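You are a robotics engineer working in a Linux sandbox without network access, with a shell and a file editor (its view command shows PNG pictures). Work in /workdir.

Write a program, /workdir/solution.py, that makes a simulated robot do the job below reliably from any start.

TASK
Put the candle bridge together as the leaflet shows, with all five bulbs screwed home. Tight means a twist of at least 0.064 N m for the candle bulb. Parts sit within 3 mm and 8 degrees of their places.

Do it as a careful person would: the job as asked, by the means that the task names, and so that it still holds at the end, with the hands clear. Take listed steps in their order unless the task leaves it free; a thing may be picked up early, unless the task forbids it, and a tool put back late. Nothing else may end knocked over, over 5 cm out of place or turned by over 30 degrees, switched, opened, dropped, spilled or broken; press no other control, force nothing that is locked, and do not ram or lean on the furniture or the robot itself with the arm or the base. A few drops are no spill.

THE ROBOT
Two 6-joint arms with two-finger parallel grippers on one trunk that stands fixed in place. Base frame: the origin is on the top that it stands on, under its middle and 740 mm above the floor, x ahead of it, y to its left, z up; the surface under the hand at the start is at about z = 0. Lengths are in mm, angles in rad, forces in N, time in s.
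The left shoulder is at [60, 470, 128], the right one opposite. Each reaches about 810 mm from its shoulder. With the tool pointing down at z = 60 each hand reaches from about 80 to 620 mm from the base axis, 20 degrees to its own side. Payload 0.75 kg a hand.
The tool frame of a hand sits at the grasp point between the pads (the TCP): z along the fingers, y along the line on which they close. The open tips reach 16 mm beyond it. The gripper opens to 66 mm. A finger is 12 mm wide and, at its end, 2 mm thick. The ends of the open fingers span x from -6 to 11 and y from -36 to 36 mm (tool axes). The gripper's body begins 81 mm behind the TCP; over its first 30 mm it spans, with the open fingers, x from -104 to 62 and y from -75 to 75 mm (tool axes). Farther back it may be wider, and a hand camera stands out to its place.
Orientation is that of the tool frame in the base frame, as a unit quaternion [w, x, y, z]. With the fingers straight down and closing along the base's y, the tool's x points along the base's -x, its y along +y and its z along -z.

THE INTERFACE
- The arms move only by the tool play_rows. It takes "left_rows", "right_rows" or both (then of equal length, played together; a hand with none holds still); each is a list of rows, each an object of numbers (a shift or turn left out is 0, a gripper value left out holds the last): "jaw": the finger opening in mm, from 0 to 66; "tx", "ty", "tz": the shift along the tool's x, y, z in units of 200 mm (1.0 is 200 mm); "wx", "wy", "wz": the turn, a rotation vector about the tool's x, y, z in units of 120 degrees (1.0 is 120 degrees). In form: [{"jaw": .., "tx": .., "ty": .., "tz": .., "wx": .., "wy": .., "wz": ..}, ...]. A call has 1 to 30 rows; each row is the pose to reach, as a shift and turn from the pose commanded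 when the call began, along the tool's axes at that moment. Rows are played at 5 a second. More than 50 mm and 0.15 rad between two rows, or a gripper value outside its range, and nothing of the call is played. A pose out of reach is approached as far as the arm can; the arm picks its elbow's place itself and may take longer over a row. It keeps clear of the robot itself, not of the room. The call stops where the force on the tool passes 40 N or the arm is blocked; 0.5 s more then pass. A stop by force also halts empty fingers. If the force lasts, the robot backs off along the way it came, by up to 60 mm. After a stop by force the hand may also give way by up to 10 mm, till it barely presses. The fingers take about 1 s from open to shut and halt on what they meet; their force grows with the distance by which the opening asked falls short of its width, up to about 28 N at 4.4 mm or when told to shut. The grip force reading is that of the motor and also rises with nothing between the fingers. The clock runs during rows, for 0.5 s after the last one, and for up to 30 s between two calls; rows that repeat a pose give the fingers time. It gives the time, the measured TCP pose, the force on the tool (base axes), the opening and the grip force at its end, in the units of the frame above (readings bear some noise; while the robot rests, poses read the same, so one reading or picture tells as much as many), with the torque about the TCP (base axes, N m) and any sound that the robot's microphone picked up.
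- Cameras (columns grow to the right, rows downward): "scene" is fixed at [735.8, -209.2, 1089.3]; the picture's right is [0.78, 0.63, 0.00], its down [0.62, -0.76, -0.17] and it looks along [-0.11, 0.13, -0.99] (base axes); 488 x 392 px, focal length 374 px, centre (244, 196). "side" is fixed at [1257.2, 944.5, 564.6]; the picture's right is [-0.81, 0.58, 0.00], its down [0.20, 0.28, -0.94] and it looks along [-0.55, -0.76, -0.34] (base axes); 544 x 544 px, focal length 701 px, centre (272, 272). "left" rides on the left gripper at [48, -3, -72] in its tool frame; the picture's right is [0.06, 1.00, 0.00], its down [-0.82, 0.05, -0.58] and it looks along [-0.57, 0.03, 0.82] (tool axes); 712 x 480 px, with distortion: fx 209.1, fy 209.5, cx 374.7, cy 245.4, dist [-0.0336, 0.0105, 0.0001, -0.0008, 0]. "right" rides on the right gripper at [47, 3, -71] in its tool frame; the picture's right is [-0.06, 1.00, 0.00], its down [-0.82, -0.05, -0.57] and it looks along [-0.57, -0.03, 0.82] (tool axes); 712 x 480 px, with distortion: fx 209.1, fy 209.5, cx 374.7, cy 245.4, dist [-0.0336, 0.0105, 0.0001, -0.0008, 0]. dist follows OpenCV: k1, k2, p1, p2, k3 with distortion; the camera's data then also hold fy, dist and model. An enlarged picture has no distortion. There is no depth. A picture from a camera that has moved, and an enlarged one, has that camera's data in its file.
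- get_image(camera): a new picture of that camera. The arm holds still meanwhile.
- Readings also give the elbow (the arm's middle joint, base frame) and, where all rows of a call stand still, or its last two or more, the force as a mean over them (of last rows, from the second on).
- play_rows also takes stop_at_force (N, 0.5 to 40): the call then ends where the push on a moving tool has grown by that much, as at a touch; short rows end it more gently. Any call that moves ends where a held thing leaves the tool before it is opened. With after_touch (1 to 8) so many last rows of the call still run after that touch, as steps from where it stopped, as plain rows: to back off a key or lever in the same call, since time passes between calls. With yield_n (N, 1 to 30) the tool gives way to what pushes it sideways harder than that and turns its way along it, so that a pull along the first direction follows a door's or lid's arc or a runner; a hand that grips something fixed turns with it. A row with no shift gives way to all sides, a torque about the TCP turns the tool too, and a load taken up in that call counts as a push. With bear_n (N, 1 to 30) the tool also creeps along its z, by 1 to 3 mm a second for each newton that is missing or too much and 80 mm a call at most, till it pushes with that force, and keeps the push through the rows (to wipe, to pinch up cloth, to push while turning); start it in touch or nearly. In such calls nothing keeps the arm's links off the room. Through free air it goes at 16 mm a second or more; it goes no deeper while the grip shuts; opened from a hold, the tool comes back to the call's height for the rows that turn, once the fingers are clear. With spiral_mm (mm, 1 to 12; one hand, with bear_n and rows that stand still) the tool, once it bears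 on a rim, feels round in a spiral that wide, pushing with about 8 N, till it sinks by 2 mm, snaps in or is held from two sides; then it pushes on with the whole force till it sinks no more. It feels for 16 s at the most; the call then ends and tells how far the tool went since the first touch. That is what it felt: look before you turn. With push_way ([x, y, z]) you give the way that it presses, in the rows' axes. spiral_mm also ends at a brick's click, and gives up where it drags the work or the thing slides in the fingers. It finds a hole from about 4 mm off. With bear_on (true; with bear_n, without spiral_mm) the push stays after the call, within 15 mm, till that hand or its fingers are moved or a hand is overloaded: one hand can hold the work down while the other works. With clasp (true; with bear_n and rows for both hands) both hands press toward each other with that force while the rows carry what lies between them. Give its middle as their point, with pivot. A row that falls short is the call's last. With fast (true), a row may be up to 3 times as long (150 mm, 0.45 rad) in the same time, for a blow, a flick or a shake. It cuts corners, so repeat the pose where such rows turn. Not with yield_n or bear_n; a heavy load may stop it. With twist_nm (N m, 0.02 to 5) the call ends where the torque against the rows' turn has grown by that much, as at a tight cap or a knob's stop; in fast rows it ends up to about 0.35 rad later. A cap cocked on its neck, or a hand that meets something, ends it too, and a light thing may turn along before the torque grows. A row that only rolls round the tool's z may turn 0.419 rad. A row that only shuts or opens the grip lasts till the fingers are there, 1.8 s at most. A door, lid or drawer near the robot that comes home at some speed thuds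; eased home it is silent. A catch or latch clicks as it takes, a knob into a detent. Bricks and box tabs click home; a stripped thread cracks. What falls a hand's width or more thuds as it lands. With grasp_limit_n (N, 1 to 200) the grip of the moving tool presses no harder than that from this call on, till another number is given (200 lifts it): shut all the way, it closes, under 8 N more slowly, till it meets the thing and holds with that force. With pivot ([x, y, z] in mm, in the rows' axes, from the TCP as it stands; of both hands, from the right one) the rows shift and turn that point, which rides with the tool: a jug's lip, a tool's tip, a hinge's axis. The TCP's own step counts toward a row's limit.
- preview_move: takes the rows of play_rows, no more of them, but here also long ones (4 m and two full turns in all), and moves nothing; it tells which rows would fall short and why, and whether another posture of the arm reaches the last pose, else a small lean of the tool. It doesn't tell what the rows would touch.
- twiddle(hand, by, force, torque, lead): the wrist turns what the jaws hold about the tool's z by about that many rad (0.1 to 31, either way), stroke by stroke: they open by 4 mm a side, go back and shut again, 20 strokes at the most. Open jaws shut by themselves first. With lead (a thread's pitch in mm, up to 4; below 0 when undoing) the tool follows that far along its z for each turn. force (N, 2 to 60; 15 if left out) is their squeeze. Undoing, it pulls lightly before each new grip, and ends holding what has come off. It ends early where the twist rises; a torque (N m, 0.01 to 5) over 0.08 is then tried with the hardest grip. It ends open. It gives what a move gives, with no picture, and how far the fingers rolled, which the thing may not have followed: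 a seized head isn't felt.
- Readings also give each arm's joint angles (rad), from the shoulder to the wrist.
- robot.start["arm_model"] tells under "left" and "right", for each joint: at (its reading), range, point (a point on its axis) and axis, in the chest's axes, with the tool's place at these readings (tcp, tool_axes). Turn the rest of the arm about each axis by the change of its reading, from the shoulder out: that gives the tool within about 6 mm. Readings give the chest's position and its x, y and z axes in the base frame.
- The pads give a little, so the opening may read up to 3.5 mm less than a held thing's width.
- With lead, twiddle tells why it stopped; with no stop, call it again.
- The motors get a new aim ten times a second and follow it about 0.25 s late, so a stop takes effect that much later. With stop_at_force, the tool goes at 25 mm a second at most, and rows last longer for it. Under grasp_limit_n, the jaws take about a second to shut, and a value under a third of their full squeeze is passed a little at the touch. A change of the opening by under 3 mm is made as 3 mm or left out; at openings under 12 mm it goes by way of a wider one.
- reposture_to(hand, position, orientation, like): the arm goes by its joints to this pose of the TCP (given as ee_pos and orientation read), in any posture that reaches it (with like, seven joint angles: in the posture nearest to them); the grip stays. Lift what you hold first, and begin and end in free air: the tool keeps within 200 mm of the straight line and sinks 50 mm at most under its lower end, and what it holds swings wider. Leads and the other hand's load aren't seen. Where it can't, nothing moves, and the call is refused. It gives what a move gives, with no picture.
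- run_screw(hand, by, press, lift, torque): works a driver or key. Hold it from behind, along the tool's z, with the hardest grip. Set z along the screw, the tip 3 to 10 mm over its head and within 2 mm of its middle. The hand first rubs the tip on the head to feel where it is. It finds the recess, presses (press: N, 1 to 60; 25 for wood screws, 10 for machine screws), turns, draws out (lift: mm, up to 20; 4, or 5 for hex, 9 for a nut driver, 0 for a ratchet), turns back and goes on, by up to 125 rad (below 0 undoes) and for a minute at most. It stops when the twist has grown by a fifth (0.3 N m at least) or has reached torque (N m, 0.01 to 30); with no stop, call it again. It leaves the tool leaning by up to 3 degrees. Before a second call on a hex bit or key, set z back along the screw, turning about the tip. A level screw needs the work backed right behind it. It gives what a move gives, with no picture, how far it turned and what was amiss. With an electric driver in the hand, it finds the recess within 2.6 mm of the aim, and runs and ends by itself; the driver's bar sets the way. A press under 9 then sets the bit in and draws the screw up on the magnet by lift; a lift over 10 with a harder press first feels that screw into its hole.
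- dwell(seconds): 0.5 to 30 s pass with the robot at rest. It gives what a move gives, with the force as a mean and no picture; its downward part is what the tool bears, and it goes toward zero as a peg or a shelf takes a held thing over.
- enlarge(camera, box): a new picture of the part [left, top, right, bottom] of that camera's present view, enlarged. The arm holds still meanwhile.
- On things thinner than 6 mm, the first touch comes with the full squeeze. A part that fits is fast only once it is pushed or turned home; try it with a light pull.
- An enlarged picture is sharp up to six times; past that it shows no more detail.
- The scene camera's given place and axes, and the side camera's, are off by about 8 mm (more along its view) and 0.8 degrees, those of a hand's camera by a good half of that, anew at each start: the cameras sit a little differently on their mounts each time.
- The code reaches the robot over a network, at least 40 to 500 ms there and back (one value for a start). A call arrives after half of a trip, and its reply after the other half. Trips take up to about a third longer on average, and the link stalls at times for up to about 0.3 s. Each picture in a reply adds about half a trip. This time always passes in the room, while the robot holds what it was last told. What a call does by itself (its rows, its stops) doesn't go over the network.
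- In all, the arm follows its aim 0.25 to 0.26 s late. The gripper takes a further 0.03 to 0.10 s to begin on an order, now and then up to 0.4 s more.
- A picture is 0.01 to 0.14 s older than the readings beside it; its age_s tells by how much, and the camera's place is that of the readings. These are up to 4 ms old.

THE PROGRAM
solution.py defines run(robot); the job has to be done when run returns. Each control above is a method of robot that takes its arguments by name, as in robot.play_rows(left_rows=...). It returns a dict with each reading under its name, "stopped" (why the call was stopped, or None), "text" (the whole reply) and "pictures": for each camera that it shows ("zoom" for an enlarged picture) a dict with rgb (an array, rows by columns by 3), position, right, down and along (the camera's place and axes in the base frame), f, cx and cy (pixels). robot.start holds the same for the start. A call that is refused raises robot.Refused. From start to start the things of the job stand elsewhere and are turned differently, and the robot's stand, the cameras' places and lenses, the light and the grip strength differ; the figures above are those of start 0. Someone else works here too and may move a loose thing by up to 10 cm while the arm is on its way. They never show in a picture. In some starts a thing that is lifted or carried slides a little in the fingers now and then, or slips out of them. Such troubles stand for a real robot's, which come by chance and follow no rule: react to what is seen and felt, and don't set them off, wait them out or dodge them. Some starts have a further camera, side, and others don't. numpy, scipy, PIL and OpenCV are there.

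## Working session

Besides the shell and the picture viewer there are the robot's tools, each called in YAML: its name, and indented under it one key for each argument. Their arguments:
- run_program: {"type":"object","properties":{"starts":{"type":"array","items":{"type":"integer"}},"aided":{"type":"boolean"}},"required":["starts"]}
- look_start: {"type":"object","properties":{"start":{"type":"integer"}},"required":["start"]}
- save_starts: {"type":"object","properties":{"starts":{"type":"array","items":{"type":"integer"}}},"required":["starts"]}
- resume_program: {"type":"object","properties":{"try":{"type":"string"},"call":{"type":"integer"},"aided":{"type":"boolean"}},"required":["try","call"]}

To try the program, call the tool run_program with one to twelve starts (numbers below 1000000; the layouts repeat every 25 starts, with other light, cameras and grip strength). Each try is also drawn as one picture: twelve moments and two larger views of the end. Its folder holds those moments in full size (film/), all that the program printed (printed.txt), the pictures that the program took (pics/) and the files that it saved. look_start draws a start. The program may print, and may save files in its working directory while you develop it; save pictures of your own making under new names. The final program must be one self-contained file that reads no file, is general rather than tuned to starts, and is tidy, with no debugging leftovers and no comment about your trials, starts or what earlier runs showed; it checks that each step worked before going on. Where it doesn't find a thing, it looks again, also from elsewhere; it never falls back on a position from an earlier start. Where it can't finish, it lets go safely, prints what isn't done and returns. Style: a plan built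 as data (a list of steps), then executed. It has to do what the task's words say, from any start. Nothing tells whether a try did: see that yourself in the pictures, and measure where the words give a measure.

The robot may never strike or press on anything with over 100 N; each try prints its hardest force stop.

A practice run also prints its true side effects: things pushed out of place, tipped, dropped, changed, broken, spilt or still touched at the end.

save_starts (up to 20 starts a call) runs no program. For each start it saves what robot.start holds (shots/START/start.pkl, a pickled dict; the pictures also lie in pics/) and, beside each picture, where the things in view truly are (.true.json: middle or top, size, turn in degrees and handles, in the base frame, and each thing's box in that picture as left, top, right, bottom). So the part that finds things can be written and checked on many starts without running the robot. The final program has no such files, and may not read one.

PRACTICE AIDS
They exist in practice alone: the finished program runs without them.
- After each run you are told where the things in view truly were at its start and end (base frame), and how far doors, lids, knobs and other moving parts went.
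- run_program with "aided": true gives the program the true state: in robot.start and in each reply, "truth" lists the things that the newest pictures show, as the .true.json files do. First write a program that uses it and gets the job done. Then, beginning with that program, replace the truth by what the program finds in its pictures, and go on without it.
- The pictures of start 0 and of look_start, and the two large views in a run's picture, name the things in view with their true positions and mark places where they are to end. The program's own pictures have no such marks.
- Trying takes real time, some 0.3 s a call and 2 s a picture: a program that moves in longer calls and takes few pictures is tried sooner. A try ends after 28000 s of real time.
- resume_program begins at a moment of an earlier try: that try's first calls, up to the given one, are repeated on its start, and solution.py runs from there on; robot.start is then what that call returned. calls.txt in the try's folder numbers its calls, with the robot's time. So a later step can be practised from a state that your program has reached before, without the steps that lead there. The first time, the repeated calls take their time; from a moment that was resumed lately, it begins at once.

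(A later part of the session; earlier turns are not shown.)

```bash
cd /workdir; cat src/i_job.py src/j_run.py
```

```text
# ---------------------------------------------------------------- the skills

SQUEEZE, GENTLE_SQUEEZE, SCREW_SQUEEZE = 16, 9, 22
PITCH = 1.8
NEAR = 35.0
# Views of the bridge from which an arm learns its errors: a place in the bridge's frame, then tilt, roll and swing.
LESSONS = (((-20, 150, 230), 10, 0, 0), ((0, 110, 230), 25, 70, 0), ((-10, 60, 240), 35, 150, 0),
           ((10, 180, 200), 20, -80, -50), ((-40, 120, 220), 35, -20, 45), ((0, 100, 220), 15, -150, 0),
           ((-20, 200, 170), 45, 0, -20))
FAR_CORNERS = ((330, 0), (620, 0), (380, -540), (620, -540), (380, 540), (620, 540))
SEARCH_PLACES = ((480, 250), (360, 150), (610, 130), (360, 340), (540, 370), (680, 280), (450, 520), (640, 500),
                 (360, 20), (580, 10), (220, 330))
PROBES = ((0, 0), (0, 0), (0.8, 0), (-0.8, 0), (0, 0.8), (0, -0.8))


def reaching(arm, p, tilt=0, roll=0, swing=0):
    bearing = np.arctan2(p[1] - arm.shoulder[1], p[0] - arm.shoulder[0])
    return pose(tool_axes(bearing + swing * arm.outward * DEG, tilt * DEG, roll * DEG), p)


def parking(arm):
    return reaching(arm, (260, 660 * arm.outward, 290))


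def apart(A, B):
    """How far apart two level poses put the ends of a long fixture."""
    return max(dist(apply(A, end)[:2], apply(B, end)[:2]) for end in ((0, 200, 0), (0, -200, 0)))


class Job:
    """Looking, carrying and screwing, with what is known so far."""

    def __init__(self, robot):
        self.robot, self.arms = robot, [Arm(robot, side) for side in ('left', 'right')]
        self.world = self.scene_pose = None
        self.parked, self.stale = set(), False

    # ------------------------------------------------------------ moving

    def go(self, arm, T, without=()):
        """Bring a hand to a pose along a clear way, with the other one parked."""
        for other in self.arms:
            if other is not arm:
                self.park(other)
        self.travel(arm, T, without)

    def travel(self, arm, T, without=()):
        legs = route(Room(self.world, without), arm, T)
        if not legs:
            raise Mishap(f'no clear way for the {arm.side} arm')
        self.parked.discard(arm)
        arm.play(np.vstack([paced(leg, step) for leg, step in zip(legs, (22, 32, 18)) if len(leg) > 1]))

    def park(self, arm):
        if arm not in self.parked:
            if self.world:
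                self.travel(arm, parking(arm))
            else:
                arm.follow(arm.joints_for(parking(arm))[None])
            self.parked.add(arm)

    def hover(self, arm, tool):
        self.go(arm, clear_above(Room(self.world), arm, shifted(tool, -65 * tool[:3, 2]), 3))

    def recover(self):
        """After a mishap: notice what has left a hand, and let go of anything that is not being carried."""
        for arm in self.arms:
            if arm.held and arm.grip(0, SQUEEZE) < arm.held.width - 6:
                arm.held, self.stale = None, True
            if not arm.held and arm.jaw == 0:
                arm.grip(arm.opening + 10)
        if self.stale:
            self.survey()

    # ------------------------------------------------------------ looking

    def survey(self):
        """Find the fixtures and the loose parts with the scene camera."""
        for arm in self.arms:
            self.park(arm)
        view = scene_mosaic(self.robot, self.scene_pose)
        fixtures = find_fixtures(view, self.world is None)
        if not fixtures:
            raise Mishap('the bridge is not in sight')
        if self.world:
            self.world.adopt({name: T for name, T in fixtures.items() if apart(T, self.world.fixtures[name]) > 4})
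        else:
            self.world, self.scene_pose = World(fixtures), view.T
        for name in ('rack', 'stand'):
            self.world.update(view, fixtures[name][:3, 3] - (40, 0, 0), 250)
        for x, y in FAR_CORNERS:
            around = np.array([x, y, 0.0])
            if self.world.short_of() or any(dist(part.centre, around) < 150 for part in self.world.loose()):
                self.world.update(view, around, 170)
        self.stale = False

    def search(self, kind):
        """Look about with the hands' cameras until a loose part of a kind is found."""
        for arm in self.arms if kind in STAND_HOLES else self.arms[::-1]:
            for x, y in SEARCH_PLACES:
                at = np.array([x, y * arm.outward, 10.0])
                if self.look_from_afar(arm, at):
                    self.world.update(arm.look(1.6, at), at, 120, self.in_the_way(arm))
                if self.world.loose(kind):
                    return

    def look_from_afar(self, arm, at, aside=0.0):
        arm.jaw = WIDE_OPEN
        T = viewpoint(Room(self.world), arm, at, self.world.solids('bridge', 'leaflet'), aside)
        if T is not None:
            self.go(arm, T)
        return T is not None

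    @staticmethod
    def in_the_way(arm):
        held = [(arm.held.part.shape, arm.tool @ arm.held.grip)] if arm.held else []
        return fingers(arm.tool, arm.opening) + held

    def fit_bridge(self, arm, view, about, spread):
        """The bridge's pose as one picture shows it."""
        T = self.world.fixtures['bridge']
        screens = self.in_the_way(arm) + self.world.solids('leaflet')
        parts = [part.solid for part in self.world.parts if clearance(self.world.solids('bridge')[:1], part.centre) < 160]
        for search in (True, False):
            change = T @ inverse(self.world.fixtures['bridge'])
            fit = fit_edges([view], placed(BRIDGE, T), about, spread, screens + placed(parts, change), search)
            T = fit.moved(T)
        return T, fit

    def calibrate(self, arm):
        """Learn what is amiss in an arm's readings from views of the bridge."""
        arm.forget()
        for place, tilt, roll, swing in LESSONS:
            bridge, arm.jaw = self.world.fixtures['bridge'], WIDE_OPEN
            T = reaching(arm, apply(bridge, np.multiply(place, (1, arm.outward, 1))), tilt, roll, swing)
            self.go(arm, shifted(clear_above(Room(self.world), arm, shifted(T, -15 * UP)), 15 * UP))
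            view = arm.look(1.6)
            if not arm.sightings:
                known = self.world.solids(*FIXTURES) + self.in_the_way(arm)
                view.balance = arm.balance = grey_balance(view, known)
            seen, fit = self.fit_bridge(arm, view, view.eye.copy(), arm.camera_spread() * 1.5 + spread_of(0.5, 0.002))
            if fit.found > 0.5 and fit.count > 250:
                arm.learn(bridge @ inverse(seen) @ view.T, fit.cov)
        if len(arm.sightings) < 5:
            self.stale = True
            raise Mishap(f'the {arm.side} camera did not find the bridge')

    def find_bridge(self, arm, view, at):
        """The bridge's pose about a point of it; what is known of the bridge follows if it has moved."""
        for shift, angle in ((1.5, 0.006), (8.0, 0.03)):
            T, fit = self.fit_bridge(arm, view, at, spread_of((shift, shift, 1.0), (0.004, 0.004, angle)))
            if fit.found > 0.45 and fit.least > 0.25:
                if fit.count > 250 and apart(T, self.world.fixtures['bridge']) > 1.5:
                    self.world.adopt({'bridge': level_pose(T)})
                return T
        self.stale = True
        raise Mishap('the bridge is not where it was')

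    def fit_part(self, view, shape, T, spread, screens):
        centre = apply(T, shape.centre)
        fit = fit_edges([view.around(centre, shape.radius + 12, 0.15)], [(shape, T)], centre, spread, screens, blur=1.2)
        return fit.moved(T), fit

    def pinpoint(self, arm, view, part):
        """Fit a loose part to its edges; says whether they are there."""
        others = [other.solid for other in self.world.parts if other is not part and dist(other.centre, part.centre) < 90]
        screens = self.in_the_way(arm) + others + self.world.solids('bridge', 'rack', 'stand')
        spread = spread_of((1.5, 1.5, 1.2), 0.04) if part.exact else spread_of((2.5, 2.5, 2.0), 0.09)
        T, fit = self.fit_part(view, part.shape, part.T, spread, screens)
        part.exact = fit.found > 0.42
        if part.exact:
            part.T = T
        return part.exact

    def check_grip(self, arm, view, screens=()):
        """See how the part lies in the hand."""
        carry, R = arm.held, np.kron(np.eye(2), arm.tool[:3, :3])
        for scale in (1.0, 3.0):
            spread = R @ spread_of((1.5 * scale, 0.7, 1.5 * scale), (0.03, 0.08 * scale, 0.03))
            T, fit = self.fit_part(view, carry.part.shape, arm.tool @ carry.grip, spread,
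                                   fingers(arm.tool, arm.opening) + list(screens))
            if fit.found > 0.42:
                carry.grip = inverse(arm.tool) @ T
                return True
        return False

    def check_seats(self, arm, view, bridge, parts):
        """Compare seated parts with their places: those that are seen amiss count as loose again."""
        for part in parts:
            others = [other.solid for other in self.world.parts if other is not part and dist(other.centre, part.centre) < 130]
            due = bridge @ inverse(self.world.fixtures['bridge']) @ part.T
            screens = self.in_the_way(arm) + others + placed(BRIDGE, bridge)
            T, fit = self.fit_part(view, part.shape, due, spread_of((0.8, 0.8, 1.2), 0.025), screens)
            if fit.count >= 25:
                part.checked = fit.found > 0.4 and dist(T[:3, 3], due[:3, 3]) < 2.8 and angle_between(T[:3, 2], UP) < 7 * DEG
                part.doubts = 0 if part.checked else part.doubts + 1

    def inspect(self, kinds):
        """Look at every seated part of some kinds that has not been seen in its place."""
        for aside, part in itertools.product((0.0, 1.6, -1.6, 3.1), self.world.seated()):
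            if part.kind in kinds and not part.checked:
                at = part.centre + (0.6 * part.shape.r + 5) * directions(np.pi / 2, np.pi + aside)
                arm = self.arms[int(part.centre[1] < 0)]
                if self.look_from_afar(arm, at, aside):
                    view = arm.look(1.8, part.centre)
                    self.check_seats(arm, view, self.find_bridge(arm, view, part.centre),
                                     [other for other in self.world.seated() if other.kind in kinds and not other.checked])
        for part in self.world.seated():
            if part.kind in kinds and not part.checked and part.doubts >= 2:
                self.world.parts.remove(part)
                self.stale = True

    # ------------------------------------------------------------ carrying

    def follow_part(self, carry, part):
        """Move a planned grip along with a part that was seen anew; says whether it still serves."""
        planned, T = carry.tool @ carry.grip, part.T
        if part.kind == 'sleeve' and T[:3, 2] @ planned[:3, 2] < 0:
            T = T @ pose(rot_y(np.pi), (0, 0, part.shape.top))
        if dist(T[:3, 3], planned[:3, 3]) > 12 or angle_between(T[:3, 2], planned[:3, 2]) > 10 * DEG:
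            return False
        tools = np.array([nudged(carried_along(carry.tool, planned, T), np.r_[0, 0, 0, T[:3, 2] * a], T[:3, 3])
                          for a in np.array([0, 2, -2, 4, -4, 8, -8]) * DEG])
        cost, jaws = judge(Room(self.world, [part]), carry.arm, tools, carry.width, 12.0)
        k = np.argmin(cost + 0.01 * np.arange(len(tools)))
        carry.part, carry.tool, carry.jaw = part, tools[k], jaws[k]
        return cost[k] < np.inf

    def take(self, carry):
        """Look at a part from afar and from near, grip it and lift it; leaves it be if it lies otherwise than planned."""
        arm, part = carry.arm, carry.part
        arm.jaw = WIDE_OPEN
        self.hover(arm, carry.tool)
        view, was = arm.look(2, part.centre), part.centre
        if not (part.exact and self.pinpoint(arm, view, part)):
            self.world.update(view, was, 70, self.in_the_way(arm))
            part = min(self.world.loose(part.kind), key=lambda other: dist(other.centre, was), default=None)
            if not part or dist(part.centre, was) > 25:
                self.stale = True
                raise Mishap(f'a {carry.part.kind} is not where it was')
            self.pinpoint(arm, view, part)
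        part.failures += 0.3
        if not self.follow_part(carry, part):
            return
        arm.jaw = float(carry.jaw)
        self.go(arm, arm.tool_at(column(arm, carry.tool)[4]))
        if not (self.pinpoint(arm, arm.look(3, part.centre), part) and self.follow_part(carry, part)):
            part.failures += 0.7
            return
        arm.jaw = float(carry.jaw)
        arm.settle(raised(carry.tool, 12), (1.2, 1.2, 3), PAD, 3)
        arm.settle(carry.tool, (1.0, 1.0, 1.2), PAD, 4)
        part.failures, part.exact = part.failures + 2, False
        opening = arm.grip(0, GENTLE_SQUEEZE if carry.width > 40 else SQUEEZE)
        if not -5 < opening - carry.width < 1.5:
            raise Mishap(f'the grip on a {part.kind} reads {opening} mm')
        carry.grip, arm.held = inverse(arm.tool) @ carry.tool @ carry.grip, carry
        self.world.parts.remove(part)
        arm.follow(column(arm, arm.tool)[1:4], 9)
        self.check_grip(arm, arm.look(2.5, apply(arm.tool @ carry.grip, part.shape.centre)))

    def put(self, arm, seat):
        """Bring the held part to its spot, or to the best one that its true grip allows."""
        kind = arm.held.part.kind
        planner = Planner(self.world, self.arms, kind, [seat] if arm.held.for_seat else None)
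        spot, tool, jaw = planner.leave(arm.held) or self.any_rest(arm)
        if not spot.fixture:
            self.set_down(arm, spot, tool, jaw)
        elif self.insert(arm, spot, tool, jaw, planner.room):
            part = self.let_go(arm, jaw, spot.pose(self.world, spot.at_rest))
            part.seat = seat if spot is seat else None
            self.back_off(arm, part)

    def any_rest(self, arm):
        """A pose in which the hand can let go of its part just over the table, however the part lies in it."""
        room, carry = Room(self.world), arm.held
        spot = min(table_spots(self.world, room, carry.part.kind, True), key=lambda spot: dist(spot.mouth, arm.shoulder))
        tool = reaching(arm, spot.mouth * (1, 1, 0))
        tool[2, 3] = max(18, 1 - apply(tool @ carry.grip, carry.part.shape.corners)[:, 2].min())
        T = tool @ carry.grip
        return Spot(carry.part.kind, None, T[:3, 3], axis=T[:3, 2]), tool, min(carry.width + 20, WIDE_OPEN)

    def let_go(self, arm, jaw, T):
        part, arm.held = arm.held.part, None
        part.T, part.failures, part.exact = T, 0, False
        self.world.parts.append(part)
        arm.grip(jaw)
        return part

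    def set_down(self, arm, spot, tool, jaw):
        carry, T = arm.held, spot.pose(self.world, 0)
        self.go(arm, shifted(tool, 20 * UP))
        self.check_grip(arm, arm.look(2.5, apply(arm.tool @ carry.grip, carry.part.shape.centre)))
        tool = carried_along(tool, tool @ carry.grip, T)
        tool[2, 3] += max(0, 2 - Room.points(arm, arm.joints_for(tool)[None], jaw)[0, :, 2].min())
        arm.settle(shifted(tool, 4 * UP), (3, 3, 1), PAD, 3)
        arm.slide(shifted(tool, -0.5 * UP), 4, touching=True)
        self.let_go(arm, jaw, T)
        arm.follow(column(arm, arm.tool)[1:4], 9)

    def insert(self, arm, spot, tool, jaw, room):
        """Line the held part up over a hole or post, feel it in and lower it; gives up if its grip no longer serves."""
        carry, kind = arm.held, spot.kind
        mouth = spot.pose(self.world, 0)[:3, 3]

        def look():
            view = arm.look(1.8, (mouth + apply(arm.tool, PAD)) / 2)
            if not self.check_grip(arm, view, self.world.solids('bridge')):
                raise Mishap(f'the {kind} is not seen in the hand')
            return view

        def at_depth(depth):
            return carried_along(tool, tool @ carry.grip, pose(p=mouth - depth * UP))

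        self.hover(arm, at_depth(-ABOVE))
        mouth = apply(self.find_bridge(arm, look(), mouth), spot.mouth)
        self.go(arm, at_depth(-ABOVE))
        for probe in PROBES:
            mouth = apply(self.find_bridge(arm, look(), mouth), spot.mouth) + (*probe, 0)
            if judge(room, arm, at_depth(min(spot.let_go, 7))[None], carry.width - 4, 10.0)[0][0] == np.inf:
                return False
            arm.settle(at_depth(-3), (0.5, 0.5, 1.3), carry.grip[:3, 3], 10)
            arm.slide(at_depth(7 if kind != 'bulb' else 6), 4, touching=True)
            look()
            if mouth[2] - (arm.tool @ carry.grip)[2, 3] > 2.7:
                break
            arm.slide(at_depth(-10), 8)
        else:
            raise Mishap(f'the {kind} does not go in')
        if kind != 'bulb':
            depths = np.linspace(spot.let_go, spot.at_rest if kind == 'tree' else spot.at_rest - 5, 8)
            way = arm.joints_for(np.array([at_depth(depth) for depth in depths]))
            roomy = (room.cost(arm, way, jaw) < 0.5) & within_limits(way)
            arm.slide(at_depth(depths[max(np.argmin(np.r_[roomy, False]) - 1, 0)]), 8, touching=True)
        return True

    def back_off(self, arm, part):
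        """Lift the open hand off a part and see whether it sits in its spot."""
        arm.follow(column(arm, arm.tool)[1:6], 14)
        view = arm.look(1.8, part.centre)
        part.checked, part.doubts = False, 0
        try:
            self.check_seats(arm, view, self.find_bridge(arm, view, part.centre), [part])
        except Mishap:
            self.stale = False

    def plan_carry(self, seat):
        """The next carry towards filling a seat: of a part for it, or of one that is in the way."""
        world, parts = self.world, self.world.loose(seat.kind)
        carry = Planner(world, self.arms, seat.kind, [seat]).first_carry(parts) if world.is_free(seat) else None
        marks = [part.centre for part in parts] + [seat.pose(world, 0)[:3, 3]]
        gaps = {other: min(dist(other.centre, mark) or np.inf for mark in marks) for other in world.loose()}
        for other in [] if carry else sorted(gaps, key=gaps.get)[:4]:
            if gaps[other] < 120 and Planner(world, self.arms, seat.kind, [seat], [other]).first_carry(parts):
                carry = Planner(world, self.arms, other.kind).first_carry([other])
                if carry:
                    carry.for_seat = False
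                    break
        return carry

    def fill(self, seat):
        """One move towards filling a seat; says whether it is filled."""
        holder = next((arm for arm in self.arms if arm.held), None)
        if holder:
            self.put(holder, seat)
        elif not self.world.in_seat(seat):
            if not self.world.loose(seat.kind):
                self.survey()
            if not self.world.loose(seat.kind):
                self.search(seat.kind)
            carry = self.plan_carry(seat)
            if not carry:
                for part in self.world.loose(seat.kind):
                    self.look_closer(part)
                raise Mishap(f'no {seat.kind} can be taken')
            self.take(carry)
        return bool(self.world.in_seat(seat))

    def look_closer(self, part):
        arm, was = self.arms[int(part.centre[1] < 0)], part.centre
        part.failures += 1
        if self.look_from_afar(arm, was + 8 * UP, part.failures * 1.3):
            view = arm.look(2, was)
            for found in self.world.update(view, was, 70, self.in_the_way(arm)):
                self.pinpoint(arm, view, found)

    # ------------------------------------------------------------ screwing

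    def bulb_depth(self, arm, bulb):
        """The mouth of a bulb's socket, and how deep the bulb is in it."""
        view = arm.look(1.8, bulb.T[:3, 3])
        bridge = self.find_bridge(arm, view, bulb.T[:3, 3])
        mouth = apply(bridge, bulb.seat.mouth)
        T = bridge @ inverse(self.world.fixtures['bridge']) @ bulb.T
        T, fit = self.fit_part(view, bulb.shape, T, spread_of((0.3, 0.3, 1.5), 0.02),
                               self.in_the_way(arm) + placed(BRIDGE, bridge))
        if fit.found < 0.35:
            self.world.parts.remove(bulb)
            self.stale = True
            raise Mishap('a bulb is not in its socket')
        depth = mouth[2] - T[2, 3]
        bulb.T = bulb.seat.pose(self.world, depth)
        return mouth, depth

    def screw(self, seat):
        """Turn a bulb clockwise, stroke by stroke, until it has stopped sinking and the pads have slipped round it."""
        bulb = self.world.in_seat(seat)
        stroke = longest_stroke(Room(self.world, [bulb]), self.arms, seat.pose(self.world, BULB_HOME))
        if not stroke:
            raise Mishap('no hand can turn the bulb')
        arm, grip, start, arc = stroke
        start += np.arctan2(self.world.fixtures['bridge'][1, 0], self.world.fixtures['bridge'][0, 0])

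        def tools(turns, depths):
            return pose(rot_z(start - turns), mouth - np.multiply.outer(depths, UP)) @ inverse(grip)

        mouth, arm.jaw = seat.pose(self.world, 0)[:3, 3], SCREW_JAW
        self.go(arm, raised(tools(0.0, 0.0), NEAR))
        mouth, depth = self.bulb_depth(arm, bulb)
        turned, history = 0.0, []
        while turned < 45:
            arm.settle(tools(0.0, depth), (1.5, 1.5, 2), PAD, 2)
            mouth, depth = self.bulb_depth(arm, bulb)
            earlier = [(turned - then, depth - was) for then, was in history if turned - then > 2.8]
            if earlier and depth > BULB_HOME - 1.2 and earlier[-1][1] < 0.35 * earlier[-1][0] * PITCH / (2 * np.pi):
                bulb.tight = True
                break
            history.append((turned, depth))
            turns = np.linspace(0, min(arc, max(BULB_HOME - depth, 0) * 2 * np.pi / PITCH + 2.9), 40)
            arm.settle(tools(0.0, depth), (0.7, 0.7, 1.2), grip[:3, 3], 4)
            if abs(arm.grip(0, SCREW_SQUEEZE) - 16.5) > 3:
                raise Mishap('the fingers missed the bulb')
            depths = np.minimum(depth + turns * PITCH / (2 * np.pi), max(depth, BULB_HOME))
            arm.play(paced(arm.joints_for(tools(turns, depths + 0.7))), touching=True)
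            turned += turns[-1]
            arm.grip(SCREW_JAW)
            depth = depths[-1]
            arm.play(paced(arm.joints_for(tools(turns[::-1], np.full(len(turns), depth)))))
        arm.follow(column(arm, arm.tool)[1:6], 14)
        if not bulb.tight:
            raise Mishap('the bulb does not go home')


# ---------------------------------------------------------------- the plan

def make_plan(world):
    """The leaflet's steps; within each, the places that are hardest to reach come first."""
    order = {'tree': sorted(SEATS['tree'], key=lambda seat: abs(seat.pose(world, 0)[1, 3])),
             'cup': SEATS['cup'][::-1], 'sleeve': SEATS['sleeve'][::-1], 'bulb': SEATS['bulb']}
    plan = [('calibrate', 0), ('calibrate', 1)]
    for kind in ('tree', 'cup', 'sleeve', 'bulb'):
        for seat in order[kind]:
            plan += [('fill', seat)] + [('screw', seat)] * (kind == 'bulb')
        plan.append(('inspect', (kind,)))
    return plan


def run(robot):
    job = Job(robot)
    job.survey()
    for action, what in make_plan(job.world):
        for _ in range(16):
            try:
                job.recover()
                if action == 'calibrate':
                    job.calibrate(job.arms[what])
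                    break
                if action == 'fill' and job.fill(what):
                    break
                if action == 'screw':
                    job.screw(what)
                    break
                if action == 'inspect':
                    job.inspect(what)
                    break
            except Mishap as mishap:
                print(mishap)
        else:
            print('not done:', action)
            break
    for arm in job.arms:
        job.park(arm)
```

```bash
cd /workdir; cat dev/xlog.py dev/build.py dev/xbase.py dev/lib.py; ls dev runs
```

```text
import pickle, time, traceback, sys, types
np.set_printoptions(precision=1,suppress=True,linewidth=200)
_F=open('log.txt','w');_S=dict(n=0,t=0,pic=None,last=None);_V=[];_real_print=print
def log(*a): _real_print('%4d %4d'%(_S['n'],_S['t']),*a,file=_F,flush=True)
def print(*a): log('PRINT',*a);_real_print('%d'%_S['n'],*[str(x)[:110] for x in a])
class Spy:
    def __init__(s,r): s.r=r;s.start=r.start;s.Refused=r.Refused
    def __getattr__(s,name):
        def f(**k):
            out=getattr(s.r,name)(**k);_S['n']+=1;_S['t']=out.get('t',_S['t']);_S['last']=out
            if out.get('pictures'): _S['pic']=_S['n']
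            x=[l for l in out['text'].split('\n') if any(w in l.lower() for w in('sound','hear','short'))] if name=='play_rows' else 0
            if x or out.get('stopped'): log('REPLY',out.get('stopped'),x)
            return out
        return f
def wrap(cls,name,after=None,before=None):
    old=getattr(cls,name)
    def f(*a,**k):
        if before: before(*a,**k)
        out=old(*a,**k)
        if after: after(out,*a,**k)
        return out
    setattr(cls,name,f)
def keepv(tag,view,**k): _V.append(dict(tag=tag,n=_S['pic'],f=view.f,middle=view.middle,T=view.T.copy(),balance=view.balance,**k))
def tw(A,B,p=(0,0,0)): return np.r_[apply(B,p)-apply(A,p)],round(angle_between(A[:3,2],B[:3,2])/DEG,1)
def gname(G,tool):
    if abs(G[1,2])>.7: return 'ends'
    return 'h%d/%d%s'%(apply(inverse(G),PAD)[2]+.5,round(np.degrees(np.arctan2(-G[0,2],-G[2,2]))),'r%d'%np.degrees(np.arcsin(tool[2,1])) if abs(tool[2,1])>.05 else '')
def sname(s): return '%s%s'%(s.fixture or 'table',np.int_(s.mouth[:2]))
def _fb(out,job,arm,view,about,spread):
    T,f=out;W=job.world.fixtures['bridge'];l=apply(inverse(W),about);log('    bridge n%d f%.2f l%.2f'%(f.count,f.found,f.least),apply(T,l)-about,twist_between(W,T)[3:]/DEG);keepv('bridge',view,pose=T,tool=arm.tool,opening=arm.opening)
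wrap(Job,'fit_bridge',_fb)
def _fp(out,job,view,shape,T,spread,screens):
    kind=[k for k in SHAPES if SHAPES[k] is shape][0];T2,f=out;who=sys._getframe(2).f_code.co_name
    log('    %s %s n%d f%.2f l%.2f'%(who,kind,f.count,f.found,f.least),*tw(T,T2,shape.centre),*((apply(T2,shape.centre),'tilt%d'%(angle_between(T2[:3,2],UP)/DEG)) if who=='pinpoint' else ()));keepv(who,view,kind=kind,pose=T2,prior=T)
wrap(Job,'fit_part',_fp)
wrap(Job,'take',before=lambda job,c:log('TAKE',c.arm.side,c.part.kind,c.part.centre,'tilt%d'%(angle_between(c.part.axis,UP)/DEG),gname(c.grip,c.tool),'jaw%d'%c.jaw,'>',sname(c.spot),'%.1f'%c.cost,'cpu%d'%time.process_time()))
wrap(Job,'insert',before=lambda job,arm,spot,tool,jaw,room:log('INSERT',spot.kind,sname(spot),gname(arm.held.grip,tool),'jaw%d'%jaw,'q',arm.joints_for(tool)))
wrap(Job,'set_down',before=lambda job,arm,spot,tool,jaw:log('SETDOWN',spot.kind,sname(spot),gname(arm.held.grip,tool)))
wrap(Job,'let_go',before=lambda job,arm,jaw,T:log('  let go, foot off rest',(arm.tool@arm.held.grip)[:3,3]-T[:3,3],'F',arm.reply[arm.side+'_force']))
wrap(Job,'screw',before=lambda job,seat:log('SCREW',sname(seat)))
wrap(Job,'inspect',before=lambda job,k:log('INSPECT',k))
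wrap(Job,'search',before=lambda job,k:print('SEARCH',k))
wrap(Job,'bulb_depth',lambda out,job,arm,b:log('  depth %.2f'%out[1],out[0]))
wrap(Job,'follow_part',lambda out,*a:out or log('  follow_part failed'))
wrap(Job,'calibrate',lambda out,job,a:log('CAL',a.side,a.amiss*AMISS*([1000]*6+[1]*3+[1000]*3+[1]*3+[1000]*2),a.balance*100))
def _sv(out,job):
    log('SURVEY',{k:(T[:2,3].round().tolist(),round(float(np.degrees(np.arctan2(T[1,0],T[0,0]))),1)) for k,T in job.world.fixtures.items()},[len(job.world.loose(k)) for k in COUNTS])
    for p in job.world.loose(): log('    ',p.kind,p.centre.round(),'tilt%d'%(angle_between(p.axis,UP)/DEG),'%.2f'%p.share)
wrap(Job,'survey',_sv)
wrap(World,'update',lambda out,w,view,around,radius,*a:radius>160 or (log('    update',[(p.kind,np.int_(p.centre).tolist(),int(angle_between(p.axis,UP)/DEG),round(float(p.share),2)) for p in out]),keepv('update',view,parts=[(p.kind,p.T) for p in w.parts])))
wrap(Arm,'settle',lambda out,arm,T,tol=0,*a:log('    settle',out,'calls',_S['n']-_S['n0']),lambda *a:_S.update(n0=_S['n']))
wrap(Arm,'grip',lambda out,arm,jaw,*a:log('  grip',round(float(jaw)),out,'Tq',arm.reply[arm.side+'_torque'],'F',arm.reply[arm.side+'_force']),lambda arm,jaw,*a:jaw and arm.jaw==0 and not arm.held and log('  before opening Tq',arm.reply[arm.side+'_torque'],'F',arm.reply[arm.side+'_force']))
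_ls=longest_stroke
def longest_stroke(*a):
    o=_ls(*a);o and log('  stroke',o[0].side,gname(o[1],np.eye(4)),'from %d arc %d'%(o[2]/DEG,o[3]/DEG));return o
wrap(Job,'__init__',lambda out,job,robot:_S.update(job=job))
_run=run
def run(robot):
    try: _run(Spy(robot))
    except Exception: print(traceback.format_exc().split('\n')[-2]);log(traceback.format_exc())
    finally:
        pickle.dump(_V,open('views.pkl','wb'));w=_S['job'].world
        if w: print('END cpu%d'%time.process_time(),'seated',[sum(p.kind==k for p in w.seated()) for k in COUNTS],'checked',sum(p.checked for p in w.seated()),'tight',sum(p.tight for p in w.seated()))
import sys,glob,os
"""build.py [experiment.py] -> solution.py"""
files=sorted(glob.glob('/workdir/src/*.py'))
s=''.join(open(f).read() for f in files)
for f in sys.argv[1:]: s+='\n\n'+open(f).read()
compile(s,'solution.py','exec')
open('/workdir/solution.py','w').write(s);print(len(s.splitlines()),'lines')
import pickle, time
np.set_printoptions(precision=2,suppress=True,linewidth=170)
LOG=[]
def keep(tag,view,arm=None,**kw):
    LOG.append(dict(tag=tag,pic=dict(rgb=np.clip(view.rgb,0,255).astype(np.uint8),f=view.f,cx=view.middle[0]+.5,cy=view.middle[1]+.5),T=view.T.copy(),tool=None if arm is None else arm.tool,opening=None if arm is None else arm.opening,side=None if arm is None else arm.side,**kw))
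def save(): pickle.dump(LOG,open('log.pkl','wb'))
def rough_fingers(T,w):
    return [(Hull([(x,s*(w/2+y),z) for x,y,z in [(-8,-1,17),(13,-1,17),(-8,4,17),(13,4,17),(-25,-1,-75),(25,-1,-75),(-25,55,-70),(25,55,-70),(-20,60,-45),(22,60,-45)]]),T) for s in(-1,1)]
def radial(a,p,tilt=0,roll=0,daz=0):
    return pose(tool_axes(np.arctan2(p[1]-a.shoulder[1],p[0]-a.shoulder[0])+daz*DEG,tilt*DEG,roll*DEG),p)
def jgo(a,T):
    q=a.joints_for(T)
    if not within_limits(q): print('LIMIT',q);return False
    a.follow(q[None]);return True
def sight(a,B,zoom=2,at=None,extra=(),verbose=True):
    v=a.look(zoom,at);T0=v.T.copy()
    f=fit_edges([v],B,v.eye.copy(),a.camera_spread()*1.2,rough_fingers(a.tool,a.opening)+list(extra))
    v.T=inverse(f.moved(pose()))@v.T
    f=fit_edges([v],B,v.eye.copy(),spread_of(4,.02),rough_fingers(v.T@inverse(a.mount),a.opening)+list(extra),search=False)
    v.T=inverse(f.moved(pose()))@v.T;d=twist_between(T0,v.T)
    if f.found>.5: a.learn(v.T,f.cov)
    if verbose: print('sight',a.side,'%.2f'%f.found,f.count,d[:3],d[3:]/DEG)
    return v
def xcal(a,Tb):
    B=placed(BRIDGE,Tb);s=a.outward
    for (x,y,z),tilt,roll,daz in (((-20,150,230),10,0,0),((0,110,230),25,70,0),((-10,60,240),35,170*s*0+150,0),((10,180,200),20,-80,-50*s),((-40,120,220),35,-20,45*s),((0,100,220),15,-150,0),((-20,200,170),45,0,-20*s)):
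        if jgo(a,radial(a,apply(Tb,(x,y*s,z)),tilt,roll,daz)):
            keep('cal',sight(a,B,1.6),a)
    print((a.amiss*AMISS*([1000]*6+[1]*3+[1000]*3+[1]*3+[1000]*2)).round(1));print((np.sqrt(np.diag(a.doubt))*AMISS*([1000]*6+[1]*3+[1000]*3+[1]*3+[1000]*2)).round(1))
def truth_bridge(robot):
    t=[t for t in robot.start['truth'] if t['name']=='candle bridge'][0]
    return pose(rot_z((t['yaw']-90)*DEG),(t['centre'][0],t['centre'][1],0))
def fixed_look(robot,cam,T,at,zoom):
    p=robot.start['pictures'][cam];size=np.array(p['rgb'].shape[1::-1],float);l=apply(inverse(T),at);c=np.array([p['cx'],p['cy']])+p['f']*l[:2]/l[2]
    c=np.clip(c-size/zoom/2,0,size-size/zoom)
    return View(robot.enlarge(camera=cam,box=[int(round(x)) for x in (*c,*(c+size/zoom))])['pictures']['zoom'],T)
rough_fingers=fingers
def fitpart(v,kind,T,spread,screens,search=True):
    sh=SHAPES[kind];f=fit_edges([v],[(sh,T)],apply(T,sh.centre),spread,screens,search=search,blur=1.3);return f.moved(T),f
def grasp_pose(Tp,h,R,zp=11): return pose(R,apply(Tp,(0,0,h))-R@[4.5,0,zp])
def rd(a,tag=''):
    r=a.reply;s=a.side;print(tag,'t%.0f'%r['t'],'F',r[s+'_force'],'Tq',r[s+'_torque'],'open',r[s+'_opening'],r[s+'_gripper_force'],r['stopped'] or '', [l for l in r['text'].split('\n') if 'sound' in l.lower() or 'hear' in l.lower()])
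def inhand(a,kind,G,tag):
    T=a.tool@G;v=a.look(3,apply(T,SHAPES[kind].centre*.6));T=a.tool@G
    T2,f=fitpart(v,kind,T,spread_of(2,.08),fingers(a.tool,a.opening));G2=inverse(a.tool)@T2
    print(tag,'inhand %.2f'%f.found,f.count,'foot',G2[:3,3],'axis',G2[:3,2]*57.3,'sd',np.sqrt(np.diag(f.cov))*[1,1,1,57,57,57]);keep(tag,v,a,kind=kind,part=T2);return G2
def xpick(a,kind,foot,h,tilt,roll,force=200,daz=0,axis=UP):
    Tp=axis_pose(foot,axis);R=radial(a,foot,tilt,roll,daz)[:3,:3];w=SHAPES[kind].r*2+14
    a.jaw=float(w);T=grasp_pose(Tp,h,R)
    jgo(a,shifted(T,(0,0,150)));jgo(a,shifted(T,-R[:,2]*60))
    v=a.look(3,apply(Tp,SHAPES[kind].centre));Tp,f=fitpart(v,kind,Tp,spread_of((4,4,.7),.01),fingers(a.tool,a.opening));keep('pre',v,a,kind=kind,part=Tp)
    print(kind,'seen',Tp[:3,3],'%.2f'%f.found)
    T=grasp_pose(Tp,h,R);a.settle(shifted(T,-R[:,2]*25));print('miss',a.settle(T))
    t0=a.tool;a.grip(0,force);rd(a,'grip');print('moved by grip',twist_between(t0,a.tool)[:3])
    G=inverse(a.tool)@Tp;print('expected foot',G[:3,3],G[:3,2]*57.3)
    a.slide(shifted(a.tool,(0,0,30)),10);rd(a,'lift');G=inhand(a,kind,G,'lifted');a.slide(shifted(a.tool,(0,0,190-a.tool[2,3])));return G
def aligned(a,G,foot,R):
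    R=turn(turn_onto(R@G[:3,2],UP))@R;return pose(R,foot-R@G[:3,3])
def xplace(a,kind,G,mouth,R,depth,B,off=(0,0,0),high=210):
    mouth=np.array(mouth)
    T=aligned(a,G,mouth+[0,0,15],R);jgo(a,shifted(T,(0,0,max(high-T[2,3],20))));a.slide(T)
    G=inhand(a,kind,G,'over');keep('w',sight(a,B,1.6,mouth,[(SHAPES[kind],a.tool@G)]),a)
    T=aligned(a,G,mouth+[0,0,3]+off,R);print('miss',a.settle(T,(.6,.6,1.5),G[:3,3],10));rd(a,'above')
    for d in depth:
        a.slide(aligned(a,G,mouth+[0,0,-d]+off,R),4,touching=True);rd(a,'down %d %s'%(d,apply(a.tool,G[:3,3])-mouth))
    return inhand(a,kind,G,'in')
def xrelease(a,kind,G,B):
    Tp=a.tool@G;a.grip(SHAPES[kind].r*2+12);a.slide(shifted(a.tool,-a.tool[:3,2]*45+[0,0,10]),10)
    keep('after',a.look(3,Tp[:3,3]),a);a.slide(shifted(a.tool,(0,0,max(10,220-a.tool[2,3]))))
def ckpt(robot,name,**things):
    arms=[a for a in things.values() if isinstance(a,Arm)]
    for a in arms: a.robot=None
    pickle.dump(things,open(name+'.pkl','wb'))
    for a in arms: a.robot=robot
    print('CKPT',name,'t',arms[0].reply['t'])
def extra(r):
    return [l for l in r['text'].split('\n') if not any(l.startswith(k) for k in('t:','left_','right_','chest','left joints','right joints'))]
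def strokes(a,top,n,force,span=2.4,parts=3,press=1.0,hh=18):
    for k in range(n):
        a.grip(30)
        q=a.q.copy();q[5]=-span/2;a.play(np.linspace(a.q,q,int(abs(a.q[5]-q[5])/.14)+2)[1:])
        v=a.look(4,top+[0,0,15]);Tp,f=fitpart(v,'bulb',pose(p=top-[0,0,7]),spread_of((.5,.5,4),.015),fingers(a.tool,a.opening))
        print('stroke',k,'force',force,'depth',Tp[:3,3]-top,'tilt',Tp[:2,2]*57,'%.2f'%f.found)
        T=grasp_pose(pose(p=np.r_[top[:2],Tp[2,3]]),hh,turn(turn_onto(a.tool[:3,2],-UP))@a.tool[:3,:3]);a.settle(T)
        a.grip(0,force);T0=a.tool
        for j in range(parts):
            P=np.array([nudged(T0,np.r_[0,0,-press-.3*s,0,0,-s],top) for s in np.linspace(j*span/parts,(j+1)*span/parts,8)[1:]])
            a.play(a.joints_for(P),touching=True);r=a.reply
            print('    lag5 %.1f'%((a.q-a.command)[5]*1000),'Tq',r['left_torque'],'F',r['left_force'],r['left_opening'],r['left_gripper_force'],(a.tool[:3,3]-P[-1][:3,3]).round(1),extra(r))
import sys,types
def register():
    m=types.ModuleType('sol');sys.modules['sol']=m
    for k,c in list(globals().items()):
        if isinstance(c,type) and c.__module__ in(__name__,'builtins','__main__') and k[0].isupper(): c.__module__='sol';setattr(m,k,c)
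register()
def restore(robot,path):
    d=pickle.load(open(path,'rb'))
    for a in d.values():
        if isinstance(a,Arm): a.robot=robot
    return d
import glob,os,pickle,json,sys,time
os.environ['OPENBLAS_NUM_THREADS']='1'
exec(compile(''.join(open(f).read() for f in sorted(glob.glob('/workdir/src/*.py'))),'/workdir/dev/all_src.py','exec'))
open('/workdir/dev/all_src.py','w').write(''.join(open(f).read() for f in sorted(glob.glob('/workdir/src/*.py'))))
np.set_printoptions(precision=2,suppress=True,linewidth=170)
from PIL import Image
def loadpic(f):
    j=json.load(open(f[:-4]+'.json'));j['rgb']=np.array(Image.open(f).convert('RGB'));return j
def draw(view,groups,scale=1,screens=(),text='',spacing=5):
    im=cv2.resize(np.clip(view.rgb,0,255).astype(np.uint8),None,fx=scale,fy=scale,interpolation=cv2.INTER_CUBIC if scale>=1 else cv2.INTER_AREA)
    for solids,col in groups:
        o=Outline(view,solids,screens,spacing/scale)
        for u in o.uv: cv2.circle(im,tuple(np.round(((u+.5)*scale-.5)*16).astype(int)),14,col,-1,cv2.LINE_AA,4)
    cv2.putText(im,text,(4,14),0,.5,(0,0,0),3);cv2.putText(im,text,(4,14),0,.5,(0,255,255),1)
    return im
def sheet(ims,cols,out='/workdir/m.png'):
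    H=max(i.shape[0] for i in ims);W=max(i.shape[1] for i in ims);m=np.zeros((H*((len(ims)+cols-1)//cols),W*cols,3),np.uint8)
    for k,i in enumerate(ims): m[k//cols*H:k//cols*H+i.shape[0],k%cols*W:k%cols*W+i.shape[1]]=i
    Image.fromarray(m).save(out)
def readpose(r,h):
    q=r[h+'_orientation'];return pose(Rotation.from_quat([q[1],q[2],q[3],q[0]]).as_matrix(),r[h+'_ee_pos'])
dev:
a.txt
a1.py
a2.py
a3.py
a4.py
a5.py
a6.py
a7.py
a8.py
a9.py
all_src.py
b.txt
base0.py
br0.pkl
br6.pkl
br8.pkl
build.py
dimfit.py
fit0.py
fix.pkl
lib.py
p1.py
p2.py
p3.py
p4.py
parts.pkl
plot.py
q1.py
q2.py
q3.py
q4.py
q5.py
s1.py
s2.py
s3.py
s4.py
s5.py
s6.py
s7.py
s8.py
s9.py
side0.npy
v1.py
v2.py
v3.py
v4.py
v5.py
v6.py
vlog.py
worlds.pkl
x1.py
x2.py
x3.py
x4.py
x5.py
x6.py
xbase.py
xlog.py

runs:
003_start4
004_start0
005_start0
006_start0
007_start0
007_start6
007_start8
008_start0
009_start0
010_start0
011_start0
012_start0
013_start0
014_start0
015_start0
015_start1
015_start10
015_start11
015_start2
015_start3
015_start4
015_start5
015_start6
015_start7
015_start8
015_start9
016_start12
016_start13
016_start14
016_start15
016_start16
016_start17
016_start18
016_start19
016_start20
016_start21
016_start22
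016_start23
017_start0
018_start0
018_start3
```

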